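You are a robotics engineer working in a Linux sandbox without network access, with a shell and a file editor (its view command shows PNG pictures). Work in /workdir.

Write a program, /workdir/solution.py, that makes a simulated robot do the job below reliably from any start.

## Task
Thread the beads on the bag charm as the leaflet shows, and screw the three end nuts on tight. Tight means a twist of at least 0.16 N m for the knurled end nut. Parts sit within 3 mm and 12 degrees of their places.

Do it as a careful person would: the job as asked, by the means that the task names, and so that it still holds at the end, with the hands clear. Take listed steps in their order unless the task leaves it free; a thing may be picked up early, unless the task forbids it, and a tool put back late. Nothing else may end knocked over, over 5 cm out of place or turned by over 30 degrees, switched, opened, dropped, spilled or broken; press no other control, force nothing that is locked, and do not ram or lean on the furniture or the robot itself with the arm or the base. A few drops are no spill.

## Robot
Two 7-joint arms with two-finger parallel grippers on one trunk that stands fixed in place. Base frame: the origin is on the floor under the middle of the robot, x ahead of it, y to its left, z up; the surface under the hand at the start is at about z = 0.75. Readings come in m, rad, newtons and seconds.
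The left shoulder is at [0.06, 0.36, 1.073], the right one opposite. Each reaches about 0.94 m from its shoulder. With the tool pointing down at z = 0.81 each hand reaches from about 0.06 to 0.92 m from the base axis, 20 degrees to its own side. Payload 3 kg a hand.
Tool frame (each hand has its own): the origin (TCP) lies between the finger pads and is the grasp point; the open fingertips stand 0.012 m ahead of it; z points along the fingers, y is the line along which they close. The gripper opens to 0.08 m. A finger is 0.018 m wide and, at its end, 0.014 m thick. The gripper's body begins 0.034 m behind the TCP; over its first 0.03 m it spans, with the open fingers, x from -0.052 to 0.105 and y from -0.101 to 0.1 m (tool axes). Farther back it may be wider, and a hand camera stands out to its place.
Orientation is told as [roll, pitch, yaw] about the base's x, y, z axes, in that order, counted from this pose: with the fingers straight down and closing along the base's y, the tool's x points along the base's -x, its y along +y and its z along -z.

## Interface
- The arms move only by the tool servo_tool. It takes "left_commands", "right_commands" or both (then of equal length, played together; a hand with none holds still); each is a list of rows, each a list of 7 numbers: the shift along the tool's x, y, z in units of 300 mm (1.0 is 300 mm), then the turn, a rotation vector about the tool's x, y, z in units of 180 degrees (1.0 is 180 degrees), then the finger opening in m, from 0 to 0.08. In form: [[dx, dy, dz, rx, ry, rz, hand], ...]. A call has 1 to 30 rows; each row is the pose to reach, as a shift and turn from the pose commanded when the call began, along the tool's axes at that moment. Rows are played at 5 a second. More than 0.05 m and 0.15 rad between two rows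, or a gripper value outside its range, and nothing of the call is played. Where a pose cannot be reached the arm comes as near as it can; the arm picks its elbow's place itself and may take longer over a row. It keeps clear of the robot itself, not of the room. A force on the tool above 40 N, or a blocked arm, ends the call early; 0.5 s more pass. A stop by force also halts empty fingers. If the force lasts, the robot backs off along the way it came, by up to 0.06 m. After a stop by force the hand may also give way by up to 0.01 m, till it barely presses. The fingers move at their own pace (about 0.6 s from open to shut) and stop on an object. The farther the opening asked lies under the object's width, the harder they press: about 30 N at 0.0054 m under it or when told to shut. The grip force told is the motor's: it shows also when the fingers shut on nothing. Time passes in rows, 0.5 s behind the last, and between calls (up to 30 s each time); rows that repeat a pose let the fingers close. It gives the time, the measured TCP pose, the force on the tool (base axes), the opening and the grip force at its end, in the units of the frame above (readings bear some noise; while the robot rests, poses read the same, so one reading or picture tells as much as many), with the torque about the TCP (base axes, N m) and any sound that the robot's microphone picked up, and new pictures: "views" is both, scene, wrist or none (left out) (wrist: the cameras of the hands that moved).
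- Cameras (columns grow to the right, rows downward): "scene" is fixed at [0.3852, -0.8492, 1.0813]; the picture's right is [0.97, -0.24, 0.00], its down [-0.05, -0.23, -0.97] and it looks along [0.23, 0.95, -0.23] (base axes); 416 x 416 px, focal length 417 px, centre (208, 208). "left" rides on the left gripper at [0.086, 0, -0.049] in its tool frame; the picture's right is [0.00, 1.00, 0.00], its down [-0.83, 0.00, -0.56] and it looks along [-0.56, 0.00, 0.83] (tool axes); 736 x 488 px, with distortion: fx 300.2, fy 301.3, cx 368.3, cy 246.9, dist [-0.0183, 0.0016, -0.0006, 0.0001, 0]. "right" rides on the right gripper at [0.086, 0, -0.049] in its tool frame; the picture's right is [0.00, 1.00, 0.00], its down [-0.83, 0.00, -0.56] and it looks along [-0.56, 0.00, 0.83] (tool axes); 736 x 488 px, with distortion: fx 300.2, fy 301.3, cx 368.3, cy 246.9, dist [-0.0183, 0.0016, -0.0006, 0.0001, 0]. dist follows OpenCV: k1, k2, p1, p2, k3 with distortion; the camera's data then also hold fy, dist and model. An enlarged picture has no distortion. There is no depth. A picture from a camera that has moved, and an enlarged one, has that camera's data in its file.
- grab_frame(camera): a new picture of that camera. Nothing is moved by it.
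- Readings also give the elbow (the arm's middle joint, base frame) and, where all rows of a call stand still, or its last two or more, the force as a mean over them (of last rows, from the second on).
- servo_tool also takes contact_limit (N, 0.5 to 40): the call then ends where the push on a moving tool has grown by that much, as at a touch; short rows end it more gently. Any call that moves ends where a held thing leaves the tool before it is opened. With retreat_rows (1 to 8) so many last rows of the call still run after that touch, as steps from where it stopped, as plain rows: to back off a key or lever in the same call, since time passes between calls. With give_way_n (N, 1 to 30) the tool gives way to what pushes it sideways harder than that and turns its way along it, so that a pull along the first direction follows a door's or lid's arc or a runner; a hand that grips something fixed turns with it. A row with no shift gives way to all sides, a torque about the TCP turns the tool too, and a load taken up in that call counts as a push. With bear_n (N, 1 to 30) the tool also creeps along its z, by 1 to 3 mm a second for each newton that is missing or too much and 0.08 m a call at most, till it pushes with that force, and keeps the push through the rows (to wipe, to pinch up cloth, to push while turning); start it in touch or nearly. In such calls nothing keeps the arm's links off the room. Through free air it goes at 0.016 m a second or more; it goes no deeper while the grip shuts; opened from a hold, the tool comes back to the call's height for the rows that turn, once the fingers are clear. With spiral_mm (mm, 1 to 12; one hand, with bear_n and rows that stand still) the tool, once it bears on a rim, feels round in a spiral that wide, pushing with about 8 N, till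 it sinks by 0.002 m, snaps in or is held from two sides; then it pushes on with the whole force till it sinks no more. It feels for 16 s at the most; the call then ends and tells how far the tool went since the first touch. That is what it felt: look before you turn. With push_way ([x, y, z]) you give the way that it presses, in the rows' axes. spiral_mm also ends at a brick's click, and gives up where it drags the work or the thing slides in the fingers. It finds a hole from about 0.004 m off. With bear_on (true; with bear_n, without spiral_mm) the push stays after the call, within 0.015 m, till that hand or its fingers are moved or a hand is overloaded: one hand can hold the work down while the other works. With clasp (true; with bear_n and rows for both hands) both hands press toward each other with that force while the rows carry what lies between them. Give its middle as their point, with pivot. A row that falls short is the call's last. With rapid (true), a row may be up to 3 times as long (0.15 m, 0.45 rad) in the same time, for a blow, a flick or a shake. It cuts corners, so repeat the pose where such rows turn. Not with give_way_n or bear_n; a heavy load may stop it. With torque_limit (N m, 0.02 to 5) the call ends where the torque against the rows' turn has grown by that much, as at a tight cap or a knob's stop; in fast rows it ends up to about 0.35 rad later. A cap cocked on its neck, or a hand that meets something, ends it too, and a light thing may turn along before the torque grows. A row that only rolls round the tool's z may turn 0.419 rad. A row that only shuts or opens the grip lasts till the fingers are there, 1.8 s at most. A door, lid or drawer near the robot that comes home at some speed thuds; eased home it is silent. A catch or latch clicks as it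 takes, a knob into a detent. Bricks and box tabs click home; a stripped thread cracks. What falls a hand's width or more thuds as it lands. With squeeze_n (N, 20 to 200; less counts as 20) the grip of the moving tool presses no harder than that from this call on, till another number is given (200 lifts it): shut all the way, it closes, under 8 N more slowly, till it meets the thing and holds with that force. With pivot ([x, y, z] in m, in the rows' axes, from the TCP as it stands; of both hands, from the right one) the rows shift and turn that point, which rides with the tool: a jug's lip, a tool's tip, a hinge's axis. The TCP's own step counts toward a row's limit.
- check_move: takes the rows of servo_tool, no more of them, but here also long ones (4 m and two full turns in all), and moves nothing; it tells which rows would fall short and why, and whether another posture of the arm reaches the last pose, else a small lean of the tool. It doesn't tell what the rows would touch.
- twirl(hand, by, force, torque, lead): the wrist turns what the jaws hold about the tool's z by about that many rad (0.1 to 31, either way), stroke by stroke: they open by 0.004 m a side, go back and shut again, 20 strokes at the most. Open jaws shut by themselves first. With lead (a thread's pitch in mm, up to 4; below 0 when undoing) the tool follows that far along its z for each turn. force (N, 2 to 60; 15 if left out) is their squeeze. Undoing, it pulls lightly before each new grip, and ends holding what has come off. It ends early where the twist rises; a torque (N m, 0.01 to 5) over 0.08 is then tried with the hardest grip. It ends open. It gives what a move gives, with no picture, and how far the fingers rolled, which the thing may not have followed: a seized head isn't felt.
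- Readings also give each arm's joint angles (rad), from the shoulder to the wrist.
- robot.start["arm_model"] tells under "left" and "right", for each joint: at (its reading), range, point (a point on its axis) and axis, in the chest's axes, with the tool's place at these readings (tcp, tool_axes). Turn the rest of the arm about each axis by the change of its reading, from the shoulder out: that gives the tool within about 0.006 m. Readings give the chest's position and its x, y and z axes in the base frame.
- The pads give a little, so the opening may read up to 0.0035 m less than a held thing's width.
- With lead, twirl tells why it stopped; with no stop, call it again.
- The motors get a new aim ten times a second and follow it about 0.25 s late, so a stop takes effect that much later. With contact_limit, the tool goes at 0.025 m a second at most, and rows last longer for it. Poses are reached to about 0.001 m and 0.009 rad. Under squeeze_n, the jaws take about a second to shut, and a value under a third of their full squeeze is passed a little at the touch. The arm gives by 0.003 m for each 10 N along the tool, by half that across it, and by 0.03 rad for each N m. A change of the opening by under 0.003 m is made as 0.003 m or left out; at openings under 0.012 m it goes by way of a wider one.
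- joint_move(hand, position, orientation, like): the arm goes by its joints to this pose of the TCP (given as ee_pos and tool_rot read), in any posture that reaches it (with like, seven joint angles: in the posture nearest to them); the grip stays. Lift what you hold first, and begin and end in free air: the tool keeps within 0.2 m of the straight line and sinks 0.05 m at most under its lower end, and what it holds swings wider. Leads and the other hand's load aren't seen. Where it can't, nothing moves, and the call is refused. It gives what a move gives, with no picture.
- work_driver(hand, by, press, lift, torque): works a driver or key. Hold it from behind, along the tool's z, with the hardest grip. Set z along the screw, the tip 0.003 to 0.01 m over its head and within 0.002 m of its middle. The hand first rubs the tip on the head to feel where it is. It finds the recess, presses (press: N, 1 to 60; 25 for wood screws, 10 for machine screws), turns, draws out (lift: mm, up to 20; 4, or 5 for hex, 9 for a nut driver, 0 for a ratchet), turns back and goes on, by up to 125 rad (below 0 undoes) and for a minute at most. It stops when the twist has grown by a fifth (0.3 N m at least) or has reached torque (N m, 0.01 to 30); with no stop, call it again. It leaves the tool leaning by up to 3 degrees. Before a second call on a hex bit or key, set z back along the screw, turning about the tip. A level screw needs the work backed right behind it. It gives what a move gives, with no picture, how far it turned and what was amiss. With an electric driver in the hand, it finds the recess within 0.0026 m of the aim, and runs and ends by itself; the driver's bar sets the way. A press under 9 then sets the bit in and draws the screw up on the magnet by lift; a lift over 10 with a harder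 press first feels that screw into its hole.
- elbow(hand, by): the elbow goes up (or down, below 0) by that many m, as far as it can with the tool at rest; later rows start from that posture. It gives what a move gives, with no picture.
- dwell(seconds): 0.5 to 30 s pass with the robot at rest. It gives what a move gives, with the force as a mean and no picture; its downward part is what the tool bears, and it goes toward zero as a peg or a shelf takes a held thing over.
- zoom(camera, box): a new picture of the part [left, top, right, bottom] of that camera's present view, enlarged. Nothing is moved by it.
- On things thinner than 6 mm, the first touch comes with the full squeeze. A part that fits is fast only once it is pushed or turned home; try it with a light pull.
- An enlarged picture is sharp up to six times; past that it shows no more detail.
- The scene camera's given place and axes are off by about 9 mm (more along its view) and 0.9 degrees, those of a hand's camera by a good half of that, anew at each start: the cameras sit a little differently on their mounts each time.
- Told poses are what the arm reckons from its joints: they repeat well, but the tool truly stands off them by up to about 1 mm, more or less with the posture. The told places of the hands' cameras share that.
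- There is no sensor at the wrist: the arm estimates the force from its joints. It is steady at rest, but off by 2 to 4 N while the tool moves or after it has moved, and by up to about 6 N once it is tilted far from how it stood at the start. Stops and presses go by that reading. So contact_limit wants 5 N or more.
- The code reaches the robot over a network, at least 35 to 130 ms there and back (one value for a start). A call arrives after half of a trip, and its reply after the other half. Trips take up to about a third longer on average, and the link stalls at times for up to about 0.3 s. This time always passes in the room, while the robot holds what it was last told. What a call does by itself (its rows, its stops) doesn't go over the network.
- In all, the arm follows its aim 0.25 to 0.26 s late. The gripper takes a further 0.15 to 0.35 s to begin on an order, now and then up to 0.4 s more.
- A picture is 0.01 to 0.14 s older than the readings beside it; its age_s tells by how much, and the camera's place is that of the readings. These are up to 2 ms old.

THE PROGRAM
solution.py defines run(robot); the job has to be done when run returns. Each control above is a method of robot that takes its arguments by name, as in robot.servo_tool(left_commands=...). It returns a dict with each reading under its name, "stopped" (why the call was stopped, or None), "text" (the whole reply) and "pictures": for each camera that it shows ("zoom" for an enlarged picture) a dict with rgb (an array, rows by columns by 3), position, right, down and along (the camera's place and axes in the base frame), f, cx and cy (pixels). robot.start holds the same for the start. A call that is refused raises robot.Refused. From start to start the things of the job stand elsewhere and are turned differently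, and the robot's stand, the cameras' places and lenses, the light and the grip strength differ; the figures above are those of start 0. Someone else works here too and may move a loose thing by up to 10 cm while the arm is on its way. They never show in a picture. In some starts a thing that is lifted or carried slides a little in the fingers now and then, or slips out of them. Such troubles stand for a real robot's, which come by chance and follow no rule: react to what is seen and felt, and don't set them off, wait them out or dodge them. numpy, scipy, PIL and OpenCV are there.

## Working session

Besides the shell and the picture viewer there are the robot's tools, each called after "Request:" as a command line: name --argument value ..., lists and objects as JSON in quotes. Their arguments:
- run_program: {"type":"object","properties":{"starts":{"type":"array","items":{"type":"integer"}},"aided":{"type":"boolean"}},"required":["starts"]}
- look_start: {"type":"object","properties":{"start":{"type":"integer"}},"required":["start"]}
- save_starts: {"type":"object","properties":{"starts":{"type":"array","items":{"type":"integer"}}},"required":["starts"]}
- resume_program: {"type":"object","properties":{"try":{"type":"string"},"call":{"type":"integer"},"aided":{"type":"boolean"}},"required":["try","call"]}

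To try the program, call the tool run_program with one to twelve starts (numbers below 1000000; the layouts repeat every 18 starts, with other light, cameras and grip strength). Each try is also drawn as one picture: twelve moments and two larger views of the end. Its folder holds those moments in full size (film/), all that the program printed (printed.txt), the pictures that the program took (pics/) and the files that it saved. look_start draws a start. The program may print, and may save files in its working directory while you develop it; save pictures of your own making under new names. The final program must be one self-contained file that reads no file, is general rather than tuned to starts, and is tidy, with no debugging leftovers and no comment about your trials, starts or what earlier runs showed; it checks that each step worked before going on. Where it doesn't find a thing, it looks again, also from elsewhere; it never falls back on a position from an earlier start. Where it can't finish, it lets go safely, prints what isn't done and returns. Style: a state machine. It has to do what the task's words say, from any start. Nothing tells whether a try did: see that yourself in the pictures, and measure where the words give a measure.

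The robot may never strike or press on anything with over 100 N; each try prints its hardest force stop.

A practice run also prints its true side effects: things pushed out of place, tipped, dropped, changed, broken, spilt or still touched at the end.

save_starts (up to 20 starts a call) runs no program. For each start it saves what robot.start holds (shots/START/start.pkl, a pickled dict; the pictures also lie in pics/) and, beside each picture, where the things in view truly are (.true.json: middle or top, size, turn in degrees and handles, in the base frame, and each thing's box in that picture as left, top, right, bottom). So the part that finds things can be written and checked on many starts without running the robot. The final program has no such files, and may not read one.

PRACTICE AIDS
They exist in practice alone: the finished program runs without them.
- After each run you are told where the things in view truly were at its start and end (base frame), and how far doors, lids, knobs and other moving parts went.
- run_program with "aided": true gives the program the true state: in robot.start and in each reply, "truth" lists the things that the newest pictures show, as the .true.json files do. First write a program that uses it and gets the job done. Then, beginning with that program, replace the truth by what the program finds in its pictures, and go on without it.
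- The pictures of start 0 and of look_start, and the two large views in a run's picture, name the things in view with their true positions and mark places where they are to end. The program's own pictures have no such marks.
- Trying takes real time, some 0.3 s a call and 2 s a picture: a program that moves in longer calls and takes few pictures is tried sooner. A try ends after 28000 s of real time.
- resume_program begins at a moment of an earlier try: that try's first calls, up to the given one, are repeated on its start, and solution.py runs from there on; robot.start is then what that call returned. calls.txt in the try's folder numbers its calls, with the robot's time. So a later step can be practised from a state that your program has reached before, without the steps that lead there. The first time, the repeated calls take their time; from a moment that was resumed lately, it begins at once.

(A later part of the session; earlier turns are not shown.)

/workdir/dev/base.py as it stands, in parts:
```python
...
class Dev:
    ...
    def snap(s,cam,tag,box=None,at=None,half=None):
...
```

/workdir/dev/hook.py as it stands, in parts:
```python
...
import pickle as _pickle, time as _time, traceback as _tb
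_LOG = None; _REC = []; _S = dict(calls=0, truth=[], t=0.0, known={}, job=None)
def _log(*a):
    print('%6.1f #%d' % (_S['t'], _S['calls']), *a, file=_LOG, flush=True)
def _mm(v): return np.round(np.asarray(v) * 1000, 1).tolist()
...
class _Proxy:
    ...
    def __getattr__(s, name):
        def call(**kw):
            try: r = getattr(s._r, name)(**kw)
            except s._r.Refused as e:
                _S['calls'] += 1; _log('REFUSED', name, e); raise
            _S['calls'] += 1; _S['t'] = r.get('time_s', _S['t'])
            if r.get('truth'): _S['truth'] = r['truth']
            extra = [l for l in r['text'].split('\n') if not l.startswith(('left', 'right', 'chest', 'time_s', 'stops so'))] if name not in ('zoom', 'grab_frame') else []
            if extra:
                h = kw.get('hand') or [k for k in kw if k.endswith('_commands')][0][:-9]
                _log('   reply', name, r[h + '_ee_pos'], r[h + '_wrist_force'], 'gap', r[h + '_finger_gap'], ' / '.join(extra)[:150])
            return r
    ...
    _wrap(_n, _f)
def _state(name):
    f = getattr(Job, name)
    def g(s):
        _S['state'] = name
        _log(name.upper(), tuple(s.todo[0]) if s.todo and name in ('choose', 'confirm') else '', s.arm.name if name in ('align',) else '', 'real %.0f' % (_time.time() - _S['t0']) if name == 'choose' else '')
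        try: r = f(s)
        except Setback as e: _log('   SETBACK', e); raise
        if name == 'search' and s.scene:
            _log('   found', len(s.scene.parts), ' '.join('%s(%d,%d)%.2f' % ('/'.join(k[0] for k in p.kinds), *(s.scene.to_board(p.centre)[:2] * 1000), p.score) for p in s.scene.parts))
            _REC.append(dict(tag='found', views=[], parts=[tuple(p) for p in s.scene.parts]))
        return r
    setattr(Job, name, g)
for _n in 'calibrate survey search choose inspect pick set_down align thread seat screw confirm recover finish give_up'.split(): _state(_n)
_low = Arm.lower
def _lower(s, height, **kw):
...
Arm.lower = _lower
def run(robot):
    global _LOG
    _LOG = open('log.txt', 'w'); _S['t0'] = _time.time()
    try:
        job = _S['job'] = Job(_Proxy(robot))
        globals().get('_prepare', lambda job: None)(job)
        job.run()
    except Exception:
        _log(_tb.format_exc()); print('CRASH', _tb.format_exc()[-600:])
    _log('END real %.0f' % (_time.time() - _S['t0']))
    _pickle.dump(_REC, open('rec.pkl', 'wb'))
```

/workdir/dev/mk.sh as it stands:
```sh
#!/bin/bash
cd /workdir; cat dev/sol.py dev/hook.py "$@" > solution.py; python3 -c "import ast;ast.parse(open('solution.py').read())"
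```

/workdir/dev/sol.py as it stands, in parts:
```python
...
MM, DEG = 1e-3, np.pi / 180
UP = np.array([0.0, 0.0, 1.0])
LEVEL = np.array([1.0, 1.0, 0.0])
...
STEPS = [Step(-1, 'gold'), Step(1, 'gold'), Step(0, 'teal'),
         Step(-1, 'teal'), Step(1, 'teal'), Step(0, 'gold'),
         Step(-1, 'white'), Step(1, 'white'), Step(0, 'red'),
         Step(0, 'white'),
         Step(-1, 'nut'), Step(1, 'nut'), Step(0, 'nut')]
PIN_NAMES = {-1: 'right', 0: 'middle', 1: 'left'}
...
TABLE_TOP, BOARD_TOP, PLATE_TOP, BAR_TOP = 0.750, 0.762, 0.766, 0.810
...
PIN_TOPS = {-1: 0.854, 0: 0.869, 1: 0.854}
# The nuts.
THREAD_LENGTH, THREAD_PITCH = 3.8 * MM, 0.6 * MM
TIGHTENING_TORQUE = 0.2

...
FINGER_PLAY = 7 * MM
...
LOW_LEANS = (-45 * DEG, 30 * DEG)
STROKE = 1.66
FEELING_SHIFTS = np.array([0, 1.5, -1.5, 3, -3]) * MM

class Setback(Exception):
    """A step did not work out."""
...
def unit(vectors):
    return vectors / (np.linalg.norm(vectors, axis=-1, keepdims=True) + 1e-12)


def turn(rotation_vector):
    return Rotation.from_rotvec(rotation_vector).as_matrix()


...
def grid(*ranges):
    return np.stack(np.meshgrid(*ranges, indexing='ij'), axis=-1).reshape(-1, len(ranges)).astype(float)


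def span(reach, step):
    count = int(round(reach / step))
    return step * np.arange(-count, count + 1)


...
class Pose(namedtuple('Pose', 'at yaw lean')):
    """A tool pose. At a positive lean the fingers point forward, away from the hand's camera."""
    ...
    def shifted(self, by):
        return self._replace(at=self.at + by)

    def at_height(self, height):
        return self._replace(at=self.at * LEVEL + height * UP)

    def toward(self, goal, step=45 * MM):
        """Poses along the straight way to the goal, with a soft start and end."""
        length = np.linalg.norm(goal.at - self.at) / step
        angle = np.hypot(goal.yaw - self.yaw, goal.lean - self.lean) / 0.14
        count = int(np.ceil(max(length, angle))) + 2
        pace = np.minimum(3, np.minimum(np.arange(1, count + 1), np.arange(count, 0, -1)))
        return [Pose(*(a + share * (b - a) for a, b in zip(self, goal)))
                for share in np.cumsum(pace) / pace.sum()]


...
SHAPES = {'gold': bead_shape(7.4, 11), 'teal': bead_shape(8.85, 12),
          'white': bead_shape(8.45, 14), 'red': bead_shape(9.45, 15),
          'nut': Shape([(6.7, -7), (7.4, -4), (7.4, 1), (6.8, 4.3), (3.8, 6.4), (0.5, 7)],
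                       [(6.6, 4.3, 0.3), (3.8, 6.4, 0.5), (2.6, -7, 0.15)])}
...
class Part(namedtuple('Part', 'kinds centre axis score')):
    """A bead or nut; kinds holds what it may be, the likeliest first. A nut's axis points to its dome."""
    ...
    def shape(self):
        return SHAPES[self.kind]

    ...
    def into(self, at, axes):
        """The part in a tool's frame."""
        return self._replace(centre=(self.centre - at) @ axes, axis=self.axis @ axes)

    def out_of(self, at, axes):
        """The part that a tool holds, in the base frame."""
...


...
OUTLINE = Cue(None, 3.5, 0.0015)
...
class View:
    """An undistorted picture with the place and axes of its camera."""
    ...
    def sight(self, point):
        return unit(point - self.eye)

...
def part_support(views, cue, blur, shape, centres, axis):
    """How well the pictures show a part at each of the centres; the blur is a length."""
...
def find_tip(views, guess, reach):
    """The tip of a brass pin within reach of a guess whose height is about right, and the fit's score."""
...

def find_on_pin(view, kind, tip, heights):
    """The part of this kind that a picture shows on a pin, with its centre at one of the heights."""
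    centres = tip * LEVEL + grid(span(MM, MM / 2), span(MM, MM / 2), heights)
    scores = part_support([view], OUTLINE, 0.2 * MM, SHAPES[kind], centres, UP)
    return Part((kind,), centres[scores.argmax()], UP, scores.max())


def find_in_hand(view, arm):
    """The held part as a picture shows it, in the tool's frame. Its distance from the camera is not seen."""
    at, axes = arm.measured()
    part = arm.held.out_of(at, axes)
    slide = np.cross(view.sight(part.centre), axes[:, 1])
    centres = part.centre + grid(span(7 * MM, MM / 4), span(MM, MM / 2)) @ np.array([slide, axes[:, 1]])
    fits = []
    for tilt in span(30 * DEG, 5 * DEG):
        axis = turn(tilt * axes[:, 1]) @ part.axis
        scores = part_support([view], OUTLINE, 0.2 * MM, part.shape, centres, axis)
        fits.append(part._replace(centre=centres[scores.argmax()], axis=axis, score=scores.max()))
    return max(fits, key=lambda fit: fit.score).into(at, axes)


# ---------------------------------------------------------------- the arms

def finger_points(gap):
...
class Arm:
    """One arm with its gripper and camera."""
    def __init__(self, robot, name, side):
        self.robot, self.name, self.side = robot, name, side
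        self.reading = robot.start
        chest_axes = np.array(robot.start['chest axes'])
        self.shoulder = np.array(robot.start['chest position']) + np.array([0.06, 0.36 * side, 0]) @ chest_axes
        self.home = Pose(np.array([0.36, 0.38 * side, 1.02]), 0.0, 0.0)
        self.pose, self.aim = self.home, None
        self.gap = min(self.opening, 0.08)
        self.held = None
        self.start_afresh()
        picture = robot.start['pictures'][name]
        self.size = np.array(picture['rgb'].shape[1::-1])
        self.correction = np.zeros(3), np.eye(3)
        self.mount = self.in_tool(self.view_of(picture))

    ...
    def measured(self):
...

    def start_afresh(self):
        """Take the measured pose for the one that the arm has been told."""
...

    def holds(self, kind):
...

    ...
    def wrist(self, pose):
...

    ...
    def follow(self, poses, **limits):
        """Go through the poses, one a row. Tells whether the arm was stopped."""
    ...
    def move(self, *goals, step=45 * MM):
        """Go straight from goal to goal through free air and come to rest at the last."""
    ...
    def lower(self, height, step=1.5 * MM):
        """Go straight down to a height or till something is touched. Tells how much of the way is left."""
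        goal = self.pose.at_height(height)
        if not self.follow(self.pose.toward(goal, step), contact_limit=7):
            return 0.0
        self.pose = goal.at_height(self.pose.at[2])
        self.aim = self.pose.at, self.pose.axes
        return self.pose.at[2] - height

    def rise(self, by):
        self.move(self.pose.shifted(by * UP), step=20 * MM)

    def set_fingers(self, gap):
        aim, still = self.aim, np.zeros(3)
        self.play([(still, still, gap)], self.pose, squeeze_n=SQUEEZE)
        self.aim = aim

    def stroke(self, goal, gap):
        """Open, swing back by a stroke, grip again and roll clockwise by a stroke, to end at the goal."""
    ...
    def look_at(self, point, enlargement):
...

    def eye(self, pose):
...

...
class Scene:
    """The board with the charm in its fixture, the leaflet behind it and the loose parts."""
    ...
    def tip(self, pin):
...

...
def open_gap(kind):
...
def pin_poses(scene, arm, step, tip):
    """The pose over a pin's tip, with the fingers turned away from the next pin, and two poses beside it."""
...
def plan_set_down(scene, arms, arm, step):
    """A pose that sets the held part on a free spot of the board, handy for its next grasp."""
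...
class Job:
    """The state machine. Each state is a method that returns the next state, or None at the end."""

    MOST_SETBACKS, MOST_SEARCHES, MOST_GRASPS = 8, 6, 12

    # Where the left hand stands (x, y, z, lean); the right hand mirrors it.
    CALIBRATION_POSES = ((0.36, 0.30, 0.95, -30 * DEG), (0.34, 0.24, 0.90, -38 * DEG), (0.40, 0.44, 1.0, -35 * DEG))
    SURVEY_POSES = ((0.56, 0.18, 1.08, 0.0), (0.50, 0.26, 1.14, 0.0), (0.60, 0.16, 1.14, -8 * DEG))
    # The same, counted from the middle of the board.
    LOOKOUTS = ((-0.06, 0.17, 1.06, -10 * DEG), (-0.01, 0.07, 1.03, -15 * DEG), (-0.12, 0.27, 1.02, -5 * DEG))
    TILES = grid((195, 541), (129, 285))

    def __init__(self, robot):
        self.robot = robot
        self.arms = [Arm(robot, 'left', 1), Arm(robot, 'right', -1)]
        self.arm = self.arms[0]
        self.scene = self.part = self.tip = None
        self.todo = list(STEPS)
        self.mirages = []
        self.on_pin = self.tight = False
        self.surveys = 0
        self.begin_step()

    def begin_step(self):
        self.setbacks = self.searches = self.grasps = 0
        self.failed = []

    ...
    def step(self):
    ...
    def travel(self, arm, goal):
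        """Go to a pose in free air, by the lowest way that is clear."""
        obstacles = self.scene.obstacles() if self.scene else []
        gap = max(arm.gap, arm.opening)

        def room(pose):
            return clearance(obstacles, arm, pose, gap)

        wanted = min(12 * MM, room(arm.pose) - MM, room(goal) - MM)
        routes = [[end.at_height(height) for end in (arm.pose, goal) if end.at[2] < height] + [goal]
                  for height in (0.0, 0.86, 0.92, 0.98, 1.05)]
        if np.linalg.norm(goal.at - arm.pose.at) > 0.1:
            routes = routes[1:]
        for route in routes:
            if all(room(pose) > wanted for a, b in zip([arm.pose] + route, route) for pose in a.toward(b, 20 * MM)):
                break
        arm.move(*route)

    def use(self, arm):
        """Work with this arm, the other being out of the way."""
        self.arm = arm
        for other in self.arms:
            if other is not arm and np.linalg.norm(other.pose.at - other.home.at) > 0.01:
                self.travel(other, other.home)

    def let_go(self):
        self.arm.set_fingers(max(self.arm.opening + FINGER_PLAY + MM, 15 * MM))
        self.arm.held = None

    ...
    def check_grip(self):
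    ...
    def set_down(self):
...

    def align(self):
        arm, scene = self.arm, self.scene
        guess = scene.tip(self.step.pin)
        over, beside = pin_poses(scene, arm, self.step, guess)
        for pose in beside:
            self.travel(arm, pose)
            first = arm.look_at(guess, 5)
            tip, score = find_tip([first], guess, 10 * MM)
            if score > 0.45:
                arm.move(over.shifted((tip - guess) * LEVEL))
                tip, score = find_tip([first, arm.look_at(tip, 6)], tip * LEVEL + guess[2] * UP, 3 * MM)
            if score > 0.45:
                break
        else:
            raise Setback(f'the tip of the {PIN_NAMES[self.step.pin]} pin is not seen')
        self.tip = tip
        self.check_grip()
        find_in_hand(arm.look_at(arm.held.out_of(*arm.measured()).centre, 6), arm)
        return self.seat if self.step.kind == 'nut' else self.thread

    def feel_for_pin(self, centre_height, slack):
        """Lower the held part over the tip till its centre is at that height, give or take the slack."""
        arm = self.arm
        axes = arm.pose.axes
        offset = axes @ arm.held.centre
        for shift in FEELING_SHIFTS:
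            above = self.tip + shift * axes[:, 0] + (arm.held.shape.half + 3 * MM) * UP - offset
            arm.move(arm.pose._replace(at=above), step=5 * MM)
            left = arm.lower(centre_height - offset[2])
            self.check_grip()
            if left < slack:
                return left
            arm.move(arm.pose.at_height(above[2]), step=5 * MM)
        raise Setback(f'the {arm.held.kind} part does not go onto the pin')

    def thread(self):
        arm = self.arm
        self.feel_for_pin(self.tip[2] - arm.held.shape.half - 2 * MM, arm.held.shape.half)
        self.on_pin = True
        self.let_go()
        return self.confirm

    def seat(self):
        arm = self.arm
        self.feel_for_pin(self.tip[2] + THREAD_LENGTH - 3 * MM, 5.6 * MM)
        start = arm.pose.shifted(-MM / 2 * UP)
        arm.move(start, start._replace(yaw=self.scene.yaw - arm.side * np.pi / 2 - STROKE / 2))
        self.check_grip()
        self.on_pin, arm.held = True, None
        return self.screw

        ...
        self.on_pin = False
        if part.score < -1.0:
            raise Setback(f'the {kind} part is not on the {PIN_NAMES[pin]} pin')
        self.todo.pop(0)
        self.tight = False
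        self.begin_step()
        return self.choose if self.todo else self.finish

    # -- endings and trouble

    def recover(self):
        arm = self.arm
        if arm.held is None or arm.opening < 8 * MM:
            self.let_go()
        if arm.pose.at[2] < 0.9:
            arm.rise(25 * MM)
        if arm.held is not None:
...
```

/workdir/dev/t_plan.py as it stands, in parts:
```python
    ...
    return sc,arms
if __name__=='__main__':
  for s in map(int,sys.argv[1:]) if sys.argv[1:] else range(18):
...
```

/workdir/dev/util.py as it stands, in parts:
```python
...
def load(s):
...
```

```bash
cd /workdir; cp dev/sol.py dev/sol_016.py; python3 - <<'E'
import re
s=open('dev/sol.py').read()
def rep(a,b):
    global s
    assert s.count(a)==1,(s.count(a),a)
    s=s.replace(a,b)

rep("""THREAD_LENGTH, THREAD_PITCH = 3.8 * MM, 0.6 * MM
""","""THREAD_LENGTH, THREAD_PITCH = 3.8 * MM, 0.6 * MM
""")
rep("""self.home = Pose(np.array([0.36, 0.38 * side, 1.02]), 0.0, 0.0)""","""self.home = Pose(np.array([0.40, 0.36 * side, 1.04]), 0.0, 0.0)""")
rep("""        goal = self.pose.at_height(height)
        if not self.follow(self.pose.toward(goal, step), contact_limit=7):
            return 0.0
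        self.pose = goal.at_height(self.pose.at[2])
        self.aim = self.pose.at, self.pose.axes
        return self.pose.at[2] - height
""","""        goal = self.pose.at_height(height)
        stopped = self.follow(self.pose.toward(goal, step), contact_limit=7)
        reached = goal.at_height(self.measured()[0][2])
        if stopped or reached.at[2] > height + MM:
            # A touch too light for a stop shows as a miss, and the arm is then still told the goal.
            self.pose, self.aim = reached, ((reached if stopped else goal).at, goal.axes)
        return reached.at[2] - height
""")
rep("""    def set_fingers(self, gap):
""","""    def raise_elbow(self):
        \"\"\"Bring the elbow back up if it has swung aside, where it could meet a wall or the table.\"\"\"
        way = unit(self.wrist(self.pose) - self.shoulder)
        out = np.array(self.reading[self.name + '_elbow']) - self.shoulder
        if abs(unit(out - (out @ way) * way) @ unit(np.cross(way, UP))) > np.sin(12 * DEG):
            self.reading = self.robot.elbow(hand=self.name, by=0.3)
            self.start_afresh()

    def set_fingers(self, gap):
""")
rep("""        obstacles = self.scene.obstacles() if self.scene else []
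        gap = max(arm.gap, arm.opening)
""","""        if np.linalg.norm(goal.at - arm.pose.at) > 0.1:
            arm.raise_elbow()
        obstacles = self.scene.obstacles() if self.scene else []
        gap = max(arm.gap, arm.opening)
""")
rep("""        self.arm.set_fingers(max(self.arm.opening + FINGER_PLAY + MM, 15 * MM))""",
"""        self.arm.set_fingers(np.clip(self.arm.opening + FINGER_PLAY + MM, 15 * MM, 0.08))""")
a=s.index("    def seat(self):"); b=s.index("    # -- endings and trouble")
s=s[:a]+'''    def screwing_pose(self):
        """The pose in which a stroke on the nut ends."""
        return Pose(self.tip + 8.5 * MM * UP, self.scene.yaw - self.arm.side * np.pi / 2 - STROKE / 2, 0.0)

    def seat(self):
        arm = self.arm
        if self.feel_for_pin(self.tip[2] + THREAD_LENGTH - 2 * MM, 5.6 * MM) < -MM:
            raise Setback('the nut does not meet the pin')
        # The thread takes hold at once: from here on the hand must open before it rises.
        self.on_pin, arm.held = True, None
        start = arm.pose.shifted(-MM / 2 * UP)
        arm.follow([start] + start.toward(start._replace(yaw=self.screwing_pose().yaw)))
        self.strokes = int(2 * np.pi * THREAD_LENGTH / THREAD_PITCH / STROKE)
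        return self.screw

    def screw(self):
        arm = self.arm
        gap = 2 * SHAPES['nut'].radius + 4 * MM
        while self.strokes:
            self.strokes -= 1
            arm.stroke(self.screwing_pose(), gap)
            if not arm.holds('nut'):
                raise Setback('the nut is not between the fingers')
        arm.set_fingers(gap)
        return self.tighten

    def tighten(self):
        arm, pose = self.arm, self.screwing_pose()
        if self.tightenings >= self.MOST_TIGHTENINGS:
            print('The nut does not come tight.')
            return self.give_up
        self.tightenings += 1
        arm.gap = 2 * SHAPES['nut'].radius + 4 * MM
        arm.move(pose._replace(yaw=pose.yaw + 0.9 * STROKE))
        self.tight = arm.tighten(TIGHTENING_TORQUE)
        self.strokes = 4
        return self.confirm if self.tight else self.screw

    def confirm(self):
        arm, (pin, kind) = self.arm, self.step
        below = sum(2 * SHAPES[step.kind].half for step in STEPS[:-len(self.todo)] if step.pin == pin)
        place = self.tip * LEVEL + (self.tip[2] - PIN_TOPS[pin] + BAR_TOP + below + SHAPES[kind].half) * UP
        arm.move(arm.pose.at_height(self.tip[2] + 40 * MM), step=20 * MM)
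        part = find_on_pin(arm.look_at(place, 4.5), kind, self.tip, place[2] + span(5 * MM, MM / 2))
        self.on_pin = False
        if part.score < -1.0:
            raise Setback(f'the {kind} part is not on the {PIN_NAMES[pin]} pin')
        self.todo.pop(0)
        self.begin_step()
        return self.choose if self.todo else self.finish

'''+s[b:]
rep("MOST_SETBACKS, MOST_SEARCHES, MOST_GRASPS = 8, 6, 12","MOST_SETBACKS, MOST_SEARCHES, MOST_GRASPS, MOST_TIGHTENINGS = 8, 6, 12, 12")
rep("""        self.on_pin = self.tight = False
""","")
rep("""        self.setbacks = self.searches = self.grasps = 0
""","""        self.setbacks = self.searches = self.grasps = self.strokes = self.tightenings = 0
        self.on_pin = self.tight = False
""")
open('dev/sol.py','w').write(s)
E
cat > dev/t_onpin.py <<'E'
import pickle,glob,sys,numpy as np,cv2
sys.path.insert(0,'/workdir/dev')
from sol import *
def view(d,v):
    rgb=cv2.imread(f"{d}/pics/{v['call']:03d}_zoom.png")[...,::-1]
    return View(dict(rgb=rgb,f=v['f'],cx=v['middle'][0]+.5,cy=v['middle'][1]+.5),v['eye'],v['axes'])
def recs(pattern,tag):
    for f in sorted(glob.glob(f'/workdir/runs/{pattern}/rec.pkl')):
        d=f[:-8]
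        for i,r in enumerate([r for r in pickle.load(open(f,'rb')) if r['tag']==tag]): yield d,i,r
if __name__=='__main__':
    out={}
    for d,i,r in recs('016_*','pin'):
        if i>=13: continue
        pin,kind=STEPS[i]
        if r['result'][0][0]!=kind: continue
        later=[st.kind for st in STEPS[i+1:] if st.pin==pin]
        if not later: continue
        v=view(d,r['views'][0]); h=r['heights'].mean()+SHAPES[kind].half+SHAPES[later[0]].half
        p=find_on_pin(v,later[0],r['tip'],h+span(5*MM,MM/2))
        out.setdefault(later[0],[]).append((round(p.score,2),round((p.centre[2]-h)*1000,1)))
    for k,v in out.items(): print(k,len(v),sorted(v)[-6:])
E
python3 dev/t_onpin.py
```

```text
[ WARN:0@0.264] global loadsave.cpp:275 findDecoder imread_('/workdir/runs/016_start0/pics/047_zoom.png'): can't open/read file: check file path/integrity
Traceback (most recent call last):
  File "/workdir/dev/t_onpin.py", line 19, in <module>
    v=view(d,r['views'][0]); h=r['heights'].mean()+SHAPES[kind].half+SHAPES[later[0]].half
  File "/workdir/dev/t_onpin.py", line 5, in view
    rgb=cv2.imread(f"{d}/pics/{v['call']:03d}_zoom.png")[...,::-1]
        ~~~~~~~~~~~~~~~~~~~~~~~~~~~~~~~~~~~~~~~~~~~~~~~~^^^^^^^^^^
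TypeError: 'NoneType' object is not subscriptable
```

```bash
cd /workdir; ls runs/016_start0/pics | head -40 | tr '\n' ' '; ls runs/016_start0/pics | wc -l; grep -n zoom runs/016_start0/calls.txt | head -24 | tr '\n' ';'; du -sh runs; df -h /workdir | tail -1
```

```text
000_left.json 000_left.png 000_right.json 000_right.png 000_scene.json 000_scene.png 003_zoom.json 003_zoom.png 006_zoom.json 006_zoom.png 009_zoom.json 009_zoom.png 012_zoom.json 012_zoom.png 015_zoom.json 015_zoom.png 019_zoom.json 019_zoom.png 021_zoom.json 021_zoom.png 023_zoom.json 023_zoom.png 024_zoom.json 024_zoom.png 025_zoom.json 025_zoom.png 029_zoom.json 029_zoom.png 030_zoom.json 030_zoom.png 031_zoom.json 031_zoom.png 032_zoom.json 032_zoom.png 036_zoom.json 036_zoom.png 039_zoom.json 039_zoom.png 048_zoom.json 048_zoom.png 256
3:3 4.2 s zoom;5:5 6.0 s zoom;8:8 10.0 s zoom;10:10 11.9 s zoom;13:13 16.5 s zoom;16:16 21.7 s zoom;18:18 24.1 s zoom;19:19 24.2 s zoom;20:20 24.2 s zoom;21:21 24.3 s zoom;24:24 29.7 s zoom;25:25 29.8 s zoom;26:26 29.9 s zoom;27:27 30.0 s zoom;30:30 38.8 s zoom;32:32 40.2 s zoom;39:39 52.4 s zoom;41:41 54.0 s zoom;42:42 54.2 s zoom;47:47 61.7 s zoom;50:50 67.0 s zoom;52:52 68.4 s zoom;64:64 90.6 s zoom;66:66 92.0 s zoom;1.2G	runs
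/dev/vda        252G  2.6G   79G   4% /
```

```bash
cd /workdir; grep -c zoom runs/016_start0/calls.txt; ls runs/016_start0/pics/*zoom.png | wc -l; python3 - <<'E'
s=open('dev/t_onpin.py').read()
s=s.replace('''    rgb=cv2.imread(f"{d}/pics/{v['call']:03d}_zoom.png")[...,::-1]''','''    rgb=cv2.imread(pic(d,v))[...,::-1]''')
s=s.replace('def view(d,v):','''def pic(d,v):
    calls=[int(l.split()[0]) for l in open(d+'/calls.txt') if l.split()[-1]=='zoom']
    return sorted(glob.glob(d+'/pics/*_zoom.png'),key=lambda f:int(f.split('/')[-1].split('_')[0]))[calls.index(v['call'])]
def view(d,v):''')
open('dev/t_onpin.py','w').write(s)
E
python3 dev/t_onpin.py
```

```text
125
125
teal 24 [(np.float64(-0.04), np.float64(-2.5)), (np.float64(-0.01), np.float64(-2.5)), (np.float64(0.04), np.float64(-3.5)), (np.float64(0.07), np.float64(-5.0)), (np.float64(0.11), np.float64(-4.0)), (np.float64(0.15), np.float64(-3.5))]
gold 12 [(np.float64(0.09), np.float64(-5.0)), (np.float64(0.13), np.float64(-5.0)), (np.float64(0.15), np.float64(-5.0)), (np.float64(0.15), np.float64(-5.0)), (np.float64(0.26), np.float64(-5.0)), (np.float64(0.32), np.float64(-5.0))]
white 36 [(np.float64(0.03), np.float64(-5.0)), (np.float64(0.03), np.float64(1.5)), (np.float64(0.03), np.float64(3.5)), (np.float64(0.04), np.float64(-5.0)), (np.float64(0.04), np.float64(0.5)), (np.float64(0.05), np.float64(-3.0))]
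red 12 [(np.float64(0.09), np.float64(-5.0)), (np.float64(0.1), np.float64(-4.0)), (np.float64(0.1), np.float64(-1.5)), (np.float64(0.12), np.float64(-2.5)), (np.float64(0.14), np.float64(-3.5)), (np.float64(0.18), np.float64(-5.0))]
nut 36 [(np.float64(0.03), np.float64(-5.0)), (np.float64(0.04), np.float64(-5.0)), (np.float64(0.04), np.float64(-1.0)), (np.float64(0.05), np.float64(3.5)), (np.float64(0.06), np.float64(-2.0)), (np.float64(0.09), np.float64(-5.0))]
```

```bash
cd /workdir; python3 - <<'E'
s=open('dev/sol.py').read()
def rep(a,b):
    global s
    assert s.count(a)==1,(s.count(a),a)
    s=s.replace(a,b)
a=s.index("def find_on_pin("); b=s.index("# ---------------------------------------------------------------- the arms")
s=s[:a]+'''def find_on_pin(view, kind, tip, heights):
    """The part of this kind that a picture shows on a pin, with its centre at one of the heights."""
    sideways = unit(np.cross(view.sight(tip), UP))
    centres = tip * LEVEL + grid(span(3 * MM, MM / 2), heights) @ np.array([sideways, UP])
    scores = part_support([view], OUTLINE, 0.2 * MM, SHAPES[kind], centres, UP)
    return Part((kind,), centres[scores.argmax()], UP, scores.max())


def find_in_hand(view, arm):
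    """The held part as a picture shows it, in the tool's frame. Its distance from the camera is not seen."""
    at, axes = arm.measured()
    part = arm.held.out_of(at, axes)
    slide = np.cross(view.sight(part.centre), axes[:, 1])
    centres = part.centre + grid(span(7 * MM, MM / 4), span(MM, MM / 2)) @ np.array([slide, axes[:, 1]])
    fits = []
    for tilt in span(30 * DEG, 5 * DEG):
        axis = turn(tilt * axes[:, 1]) @ part.axis
        scores = part_support([view], OUTLINE, 0.2 * MM, part.shape, centres, axis) - 0.2 * abs(tilt)
        fits.append(part._replace(centre=centres[scores.argmax()], axis=axis, score=scores.max()))
    return max(fits, key=lambda fit: fit.score).into(at, axes)


'''+s[b:]
a=s.index("    def align(self):"); b=s.index("def run(robot):")
s=s[:a]+'''    def align(self):
        arm, scene = self.arm, self.scene
        guess = scene.tip(self.step.pin)
        over, beside = pin_poses(scene, arm, self.step, guess)
        for pose in beside:
            self.travel(arm, pose)
            first = arm.look_at(guess, 5)
            tip, score = find_tip([first], guess, 10 * MM)
            if score > 0.45:
                self.tip = tip
                arm.move(over.shifted((tip - guess) * LEVEL))
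                tip, score = find_tip([first, arm.look_at(tip, 6)], tip * LEVEL + guess[2] * UP, 3 * MM)
            if score > 0.45:
                break
        else:
            raise Setback(f'the tip of the {PIN_NAMES[self.step.pin]} pin is not seen')
        self.tip = tip
        self.check_grip()
        seen = find_in_hand(arm.look_at(arm.held.out_of(*arm.measured()).centre, 6), arm)
        if np.linalg.norm(seen.centre - arm.held.centre) > 2.5 * MM or seen.axis @ arm.held.axis < np.cos(17 * DEG):
            raise Setback(f'the {seen.kind} part has slid in the fingers')
        return self.seat if self.step.kind == 'nut' else self.thread

    def feel_for_pin(self, centre_height, slack):
        """Lower the held part over the tip till its centre is at that height, give or take the slack."""
        arm = self.arm
        axes = arm.pose.axes
        offset = axes @ arm.held.centre
        for shift in FEELING_SHIFTS:
            above = self.tip + shift * axes[:, 0] + (arm.held.shape.half + 3 * MM) * UP - offset
            arm.move(arm.pose._replace(at=above), step=5 * MM)
            left = arm.lower(centre_height - offset[2])
            self.check_grip()
            if left < slack:
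                return left
            arm.move(arm.pose.at_height(above[2]), step=5 * MM)
        raise Setback(f'the {arm.held.kind} part does not go onto the pin')

    def thread(self):
        arm = self.arm
        self.feel_for_pin(self.tip[2] - arm.held.shape.half - 2 * MM, arm.held.shape.half)
        self.let_go()
        return self.confirm

    def screwing_pose(self):
        """The pose in which a stroke on the nut ends."""
        return Pose(self.tip + 8.5 * MM * UP, self.scene.yaw - self.arm.side * np.pi / 2 - STROKE / 2, 0.0)

    def seat(self):
        arm = self.arm
        if self.feel_for_pin(self.tip[2] + THREAD_LENGTH - 3 * MM, 5.8 * MM) < MM / 2:
            raise Setback('the nut does not meet the pin')
        # The thread takes hold at once: from here on the hand must open before it rises.
        arm.held = None
        start = arm.pose.shifted(-MM / 2 * UP)
        arm.follow([start] + start.toward(start._replace(yaw=self.screwing_pose().yaw)))
        self.strokes = int(2 * np.pi * THREAD_LENGTH / THREAD_PITCH / STROKE)
        return self.screw

    def screw(self):
        arm = self.arm
        while self.strokes:
            self.strokes -= 1
            arm.stroke(self.screwing_pose(), NUT_GAP)
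            if not arm.holds('nut'):
                raise Setback('the nut is not between the fingers')
        arm.set_fingers(NUT_GAP)
        return self.tighten

    def tighten(self):
        arm, pose = self.arm, self.screwing_pose()
        if self.tightenings >= self.MOST_TIGHTENINGS:
            print('The nut does not come tight.')
            return self.give_up
        self.tightenings += 1
        pose = pose._replace(yaw=pose.yaw + 0.9 * STROKE)
        arm.move(pose.at_height(arm.pose.at[2]), pose, step=8 * MM)
        self.tight = arm.tighten(TIGHTENING_TORQUE)
        self.strokes = max(self.strokes, 4)
        return self.confirm if self.tight else self.screw

    def confirm(self):
        arm, (pin, kind) = self.arm, self.step
        below = sum(2 * SHAPES[step.kind].half for step in STEPS[:-len(self.todo)] if step.pin == pin)
        place = self.tip + (BAR_TOP + below + SHAPES[kind].half - PIN_TOPS[pin]) * UP
        above = arm.pose._replace(at=self.tip + 40 * MM * UP)
        arm.move(arm.pose.at_height(above.at[2]), step=20 * MM)
        others = [above._replace(yaw=self.scene.yaw - arm.side * twist * DEG) for twist in (20, 60, 0)]
        for pose in [above] + others:
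            if not pose.near(arm.pose):
                arm.move(pose)
            heights = place[2] + span(5 * MM, MM / 2) + (2 * MM if kind == 'nut' else 0)
            if find_on_pin(arm.look_at(place, 4.5), kind, self.tip, heights).score > 0.42:
                break
        else:
            self.tip = None
            raise Setback(f'the {kind} part is not on the {PIN_NAMES[pin]} pin')
        if kind == 'nut' and not self.tight:
            arm.set_fingers(open_gap(kind))
            return self.tighten
        self.todo.pop(0)
        self.begin_step()
        return self.choose if self.todo else self.finish

    # -- endings and trouble

    def come_free(self):
        """End up in free air with an empty hand."""
        arm = self.arm
        if arm.held is None or arm.opening < 8 * MM:
            self.let_go()
        if arm.pose.at[2] < 0.9:
            arm.rise(25 * MM)
        if arm.held is not None:
            self.set_down()

    def recover(self):
        self.come_free()
        if self.tip is not None:
            return self.confirm
        if not self.surveys:
            return self.calibrate
        return self.survey if self.scene is None or self.setbacks % 3 == 0 else self.search

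    def finish(self):
        self.withdraw()
        print('All beads are threaded and the three end nuts are tight.')

    def give_up(self):
        for _ in range(3):
            if self.attempt(self.come_free):
                break
        else:
            self.attempt(self.let_go)
        self.withdraw()
        print('Not done: ' + ', '.join(f'{kind} on the {PIN_NAMES[pin]} pin' for pin, kind in self.todo))

    def withdraw(self):
        for arm in self.arms:
            self.attempt(lambda: self.park(arm))

    def attempt(self, action):
        """Do something without letting a setback end the job. Tells whether it went well."""
        try:
            action()
        except (Setback, self.robot.Refused) as trouble:
            print(f'Setback: {trouble}')
            return False
        return True


'''+s[b:]
rep("""            if other is not arm and np.linalg.norm(other.pose.at - other.home.at) > 0.01:
                self.travel(other, other.home)
""","""            if other is not arm:
                self.park(other)
""")
rep("""    def use(self, arm):
""","""    def park(self, arm):
        if not arm.pose.near(arm.home):
            self.travel(arm, arm.home)

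    def use(self, arm):
""")
rep("""    def toward(self, goal""","""    def near(self, other):
        return np.linalg.norm(self.at - other.at) < 5 * MM and abs(self.yaw - other.yaw) < 0.1

    def toward(self, goal""")
rep("""        self.on_pin = self.tight = False
""","""        self.tip, self.tight = None, False
""")
rep("self.scene = self.part = self.tip = None","self.scene = self.part = None")
rep("""        arm = self.arm
        pose = plan_set_down(""","""        arm, self.tip = self.arm, None
        pose = plan_set_down(""")
rep("STROKE = 1.66\n","STROKE, NUT_GAP = 1.66, 19 * MM\n")
open('dev/sol.py','w').write(s)

h=open('dev/hook.py').read()
h=h.replace("seat screw confirm","seat screw tighten confirm")
h=h.replace("""        _S['state'] = name
""","""        _S['state'] = name; _SNAPS.append((_S['calls'], name, _snap(s)))
""")
h=h.replace("def _state(name):","""_SNAPS = []
def _snap(j):
    T = lambda p: None if p is None else tuple(p)
    arms = [dict(name=a.name, side=a.side, shoulder=a.shoulder, pose=T(a.pose), aim=a.aim, gap=a.gap, held=T(a.held), size=a.size, correction=a.correction,
                 mount=(a.mount.focal, a.mount.middle, a.mount.eye, a.mount.axes)) for a in j.arms]
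    plain = {k: v for k, v in j.__dict__.items() if isinstance(v, (int, bool)) or k == 'tip'}
    return dict(arms=arms, arm=j.arms.index(j.arm), plain=plain, todo=len(j.todo), mirages=list(j.mirages), part=T(j.part),
                scene=j.scene and (j.scene.board, j.scene.leaflet, [T(p) for p in j.scene.parts]))
def _restore(robot, d, state):
    for a in d['arms']:
        robot.start.setdefault('pictures', {})[a['name']] = dict(rgb=np.zeros((488, 736, 3)), f=a['mount'][0], cx=368, cy=244, position=[0, 0, 0], right=[1, 0, 0], down=[0, 1, 0], along=[0, 0, 1])
    robot.start['chest axes'] = np.eye(3); robot.start['chest position'] = [0, 0, 1.073]
    j = Job(robot)
    for a, e in zip(j.arms, d['arms']):
        a.pose, a.aim, a.gap, a.held, a.correction = Pose(*e['pose']), e['aim'], e['gap'], e['held'] and Part(*e['held']), e['correction']
        a.mount.focal, a.mount.middle, a.mount.eye, a.mount.axes = e['mount']
    j.__dict__.update(d['plain']); j.arm = j.arms[d['arm']]; j.todo = STEPS[len(STEPS) - d['todo']:]; j.mirages = d['mirages']; j.part = d['part'] and Part(*d['part'])
    if d['scene']:
        j.scene = Scene(*d['scene'][:2]); j.scene.parts = [Part(*p) for p in d['scene'][2]]
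        j.part = next((p for p in j.scene.parts if j.part and np.allclose(p.centre, j.part.centre)), j.part)
    if state != 'calibrate': j.calibrate = lambda: getattr(j, state)
    return j
def _state(name):""")
h=h.replace("""        job = _S['job'] = Job(_Proxy(robot))
""","""        job = _S['job'] = _restore(_Proxy(robot), *_RESUME[1:]) if _RESUME else Job(_Proxy(robot))
        if _RESUME: _S['calls'] = _RESUME[0]
""")
h=h.replace("_LOG = None;","_RESUME = None; _LOG = None;")
h=h.replace("""    _pickle.dump(_REC, open('rec.pkl', 'wb'))""","""    _log('ELBOW left y max %.3f  z min %.3f  right y min %.3f z min %.3f' % tuple(_S['elbow']))
    _pickle.dump(_REC, open('rec.pkl', 'wb')); _pickle.dump(_SNAPS, open('snap.pkl', 'wb'))""")
h=h.replace("job=None)","job=None, elbow=[0, 9, 0, 9])")
h=h.replace("""            if r.get('truth')""","""            if 'left_elbow' in r:
                e = _S['elbow']; _S['elbow'] = [max(e[0], r['left_elbow'][1]), min(e[1], r['left_elbow'][2]), min(e[2], r['right_elbow'][1]), min(e[3], r['right_elbow'][2])]
                if r['left_elbow'][1] > max(e[0], 0.47): _log('   left elbow', r['left_elbow'], r['left_ee_pos'], r['left_tool_rot'])
            if r.get('truth')""")
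h=h.replace("_low = Arm.lower","""_re = Arm.raise_elbow
def _raise(s):
    n, e, p, t = _S['calls'], s.reading[s.name + '_elbow'], s.measured()[0], _S['t']; _re(s)
    if _S['calls'] > n: _log('   elbow', s.name, e, '->', s.reading[s.name + '_elbow'], 'tool moved', _mm(s.measured()[0] - p), 'took %.1f' % (_S['t'] - t))
Arm.raise_elbow = _raise
_low = Arm.lower""")
open('dev/hook.py','w').write(h)
E
cat > dev/res.py <<'E'
"""python3 dev/res.py TRY CALL [state] [extra.py]: build solution.py to resume from a snapshot"""
import pickle,sys,base64
t,call=sys.argv[1],int(sys.argv[2]); rest=sys.argv[3:]
extras=[a for a in rest if a.endswith('.py')]; st=[a for a in rest if not a.endswith('.py')]
c,name,d=[x for x in pickle.load(open(f'/workdir/runs/{t}/snap.pkl','rb')) if x[0]==call and (not st or x[1]==st[0])][0]
src=open('/workdir/dev/sol.py').read()+open('/workdir/dev/hook.py').read()
src+="\nimport base64\n_RESUME = _pickle.loads(base64.b64decode(%r))\n"%base64.b64encode(pickle.dumps((c,d,name)))
for e in extras: src+=open(e).read()
open('/workdir/solution.py','w').write(src); print('resume',t,c,name)
E
cat > dev/t_hand.py <<'E'
from t_onpin import *
import types
out={}
for d,i,r in recs('016_*','hand'):
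    if i>=13: continue
    at,axes=r['pose']; held=Part(*r['expected']).into(at,axes)
    arm=types.SimpleNamespace(measured=lambda:(at,axes),held=held)
    p=find_in_hand(view(d,r['views'][0]),arm)
    out.setdefault(p.kind,[]).append((np.linalg.norm(p.centre-held.centre)*1000,np.degrees(np.arccos(min(1,p.axis@held.axis))),p.score))
for k,v in out.items(): print(k,len(v),np.percentile(v,[0,50,90,100],axis=0).T.round(2).tolist())
out={}
for d,i,r in recs('016_*','pin'):
    if i>=13: continue
    kind=r['result'][0][0]
    v=view(d,r['views'][0]);p=find_on_pin(v,kind,r['tip'],r['heights']+(2*MM if kind=='nut' else 0))
    out.setdefault(kind,[]).append((p.score,(p.centre[2]-r['heights'].mean())*1000))
for k,v in out.items(): print(k,len(v),np.percentile(v,[0,5,50,90,100],axis=0).T.round(2).tolist())
E
cd dev; python3 t_hand.py; python3 t_onpin.py | sed 's/np.float64//g'
```

```text
gold 36 [[0.25, 0.73, 1.59, 1.82], [0.0, 0.0, 0.0, 0.0], [0.66, 0.77, 0.81, 0.93]]
teal 36 [[0.0, 0.56, 1.03, 1.25], [0.0, 0.0, 0.0, 5.0], [0.63, 0.8, 0.86, 0.91]]
white 36 [[0.0, 0.71, 1.18, 1.58], [0.0, 0.0, 5.0, 5.0], [0.58, 0.74, 0.78, 0.81]]
red 12 [[0.5, 0.56, 1.11, 1.25], [0.0, 0.0, 0.0, 0.0], [0.69, 0.82, 0.88, 0.89]]
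nut 30 [[0.25, 0.63, 1.25, 1.6], [0.0, 0.0, 10.5, 20.0], [0.28, 0.42, 0.48, 0.53]]
gold 36 [[0.49, 0.53, 0.67, 0.83, 0.89], [-2.0, -1.63, -0.25, 0.5, 1.5]]
teal 36 [[0.71, 0.73, 0.86, 0.9, 0.93], [-3.0, -1.62, 0.0, 0.75, 2.0]]
white 36 [[0.84, 0.86, 0.96, 1.0, 1.02], [-1.0, -0.63, 0.0, 1.0, 1.0]]
red 12 [[0.83, 0.83, 0.91, 0.96, 0.98], [-1.5, -1.23, 0.25, 0.95, 1.0]]
nut 25 [[0.61, 0.64, 0.8, 0.89, 0.95], [-1.0, -0.5, 0.5, 1.0, 2.5]]
teal 24 [((-0.01), (3.5)), ((0.11), (-3.5)), ((0.15), (-4.5)), ((0.17), (-2.0)), ((0.19), (-3.5)), ((0.21), (-4.0))]
gold 12 [((0.02), (-5.0)), ((0.02), (-5.0)), ((0.04), (-5.0)), ((0.05), (-4.0)), ((0.07), (-5.0)), ((0.08), (-5.0))]
white 36 [((0.03), (1.0)), ((0.03), (1.5)), ((0.04), (-4.0)), ((0.05), (2.5)), ((0.05), (3.0)), ((0.06), (-1.0))]
red 12 [((0.16), (-3.5)), ((0.17), (-1.0)), ((0.18), (-4.5)), ((0.19), (-3.0)), ((0.2), (-3.0)), ((0.23), (-4.0))]
nut 36 [((0.02), (1.5)), ((0.04), (3.5)), ((0.05), (-3.5)), ((0.05), (1.0)), ((0.08), (-3.0)), ((0.08), (-2.0))]
```

```bash
cd /workdir; sed -i 's/heights).score > 0.42/heights).score > 0.36/; s/np.cos(17 \* DEG)/np.cos(22 * DEG)/' dev/sol.py; dev/mk.sh; cd dev; timeout 500 python3 t_plan.py 2 6 2>&1 | tail -5 | cut -c1-200
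```

```text
            ~~~~~~^^^
  File "/workdir/dev/t_plan.py", line 20, in layout
    r=Rb(); r.start=pickle.load(open(f'shots/{s}/start.pkl','rb'))
                                ~~~~^^^^^^^^^^^^^^^^^^^^^^^^^^^^^
FileNotFoundError: [Errno 2] No such file or directory: 'shots/2/start.pkl'
```

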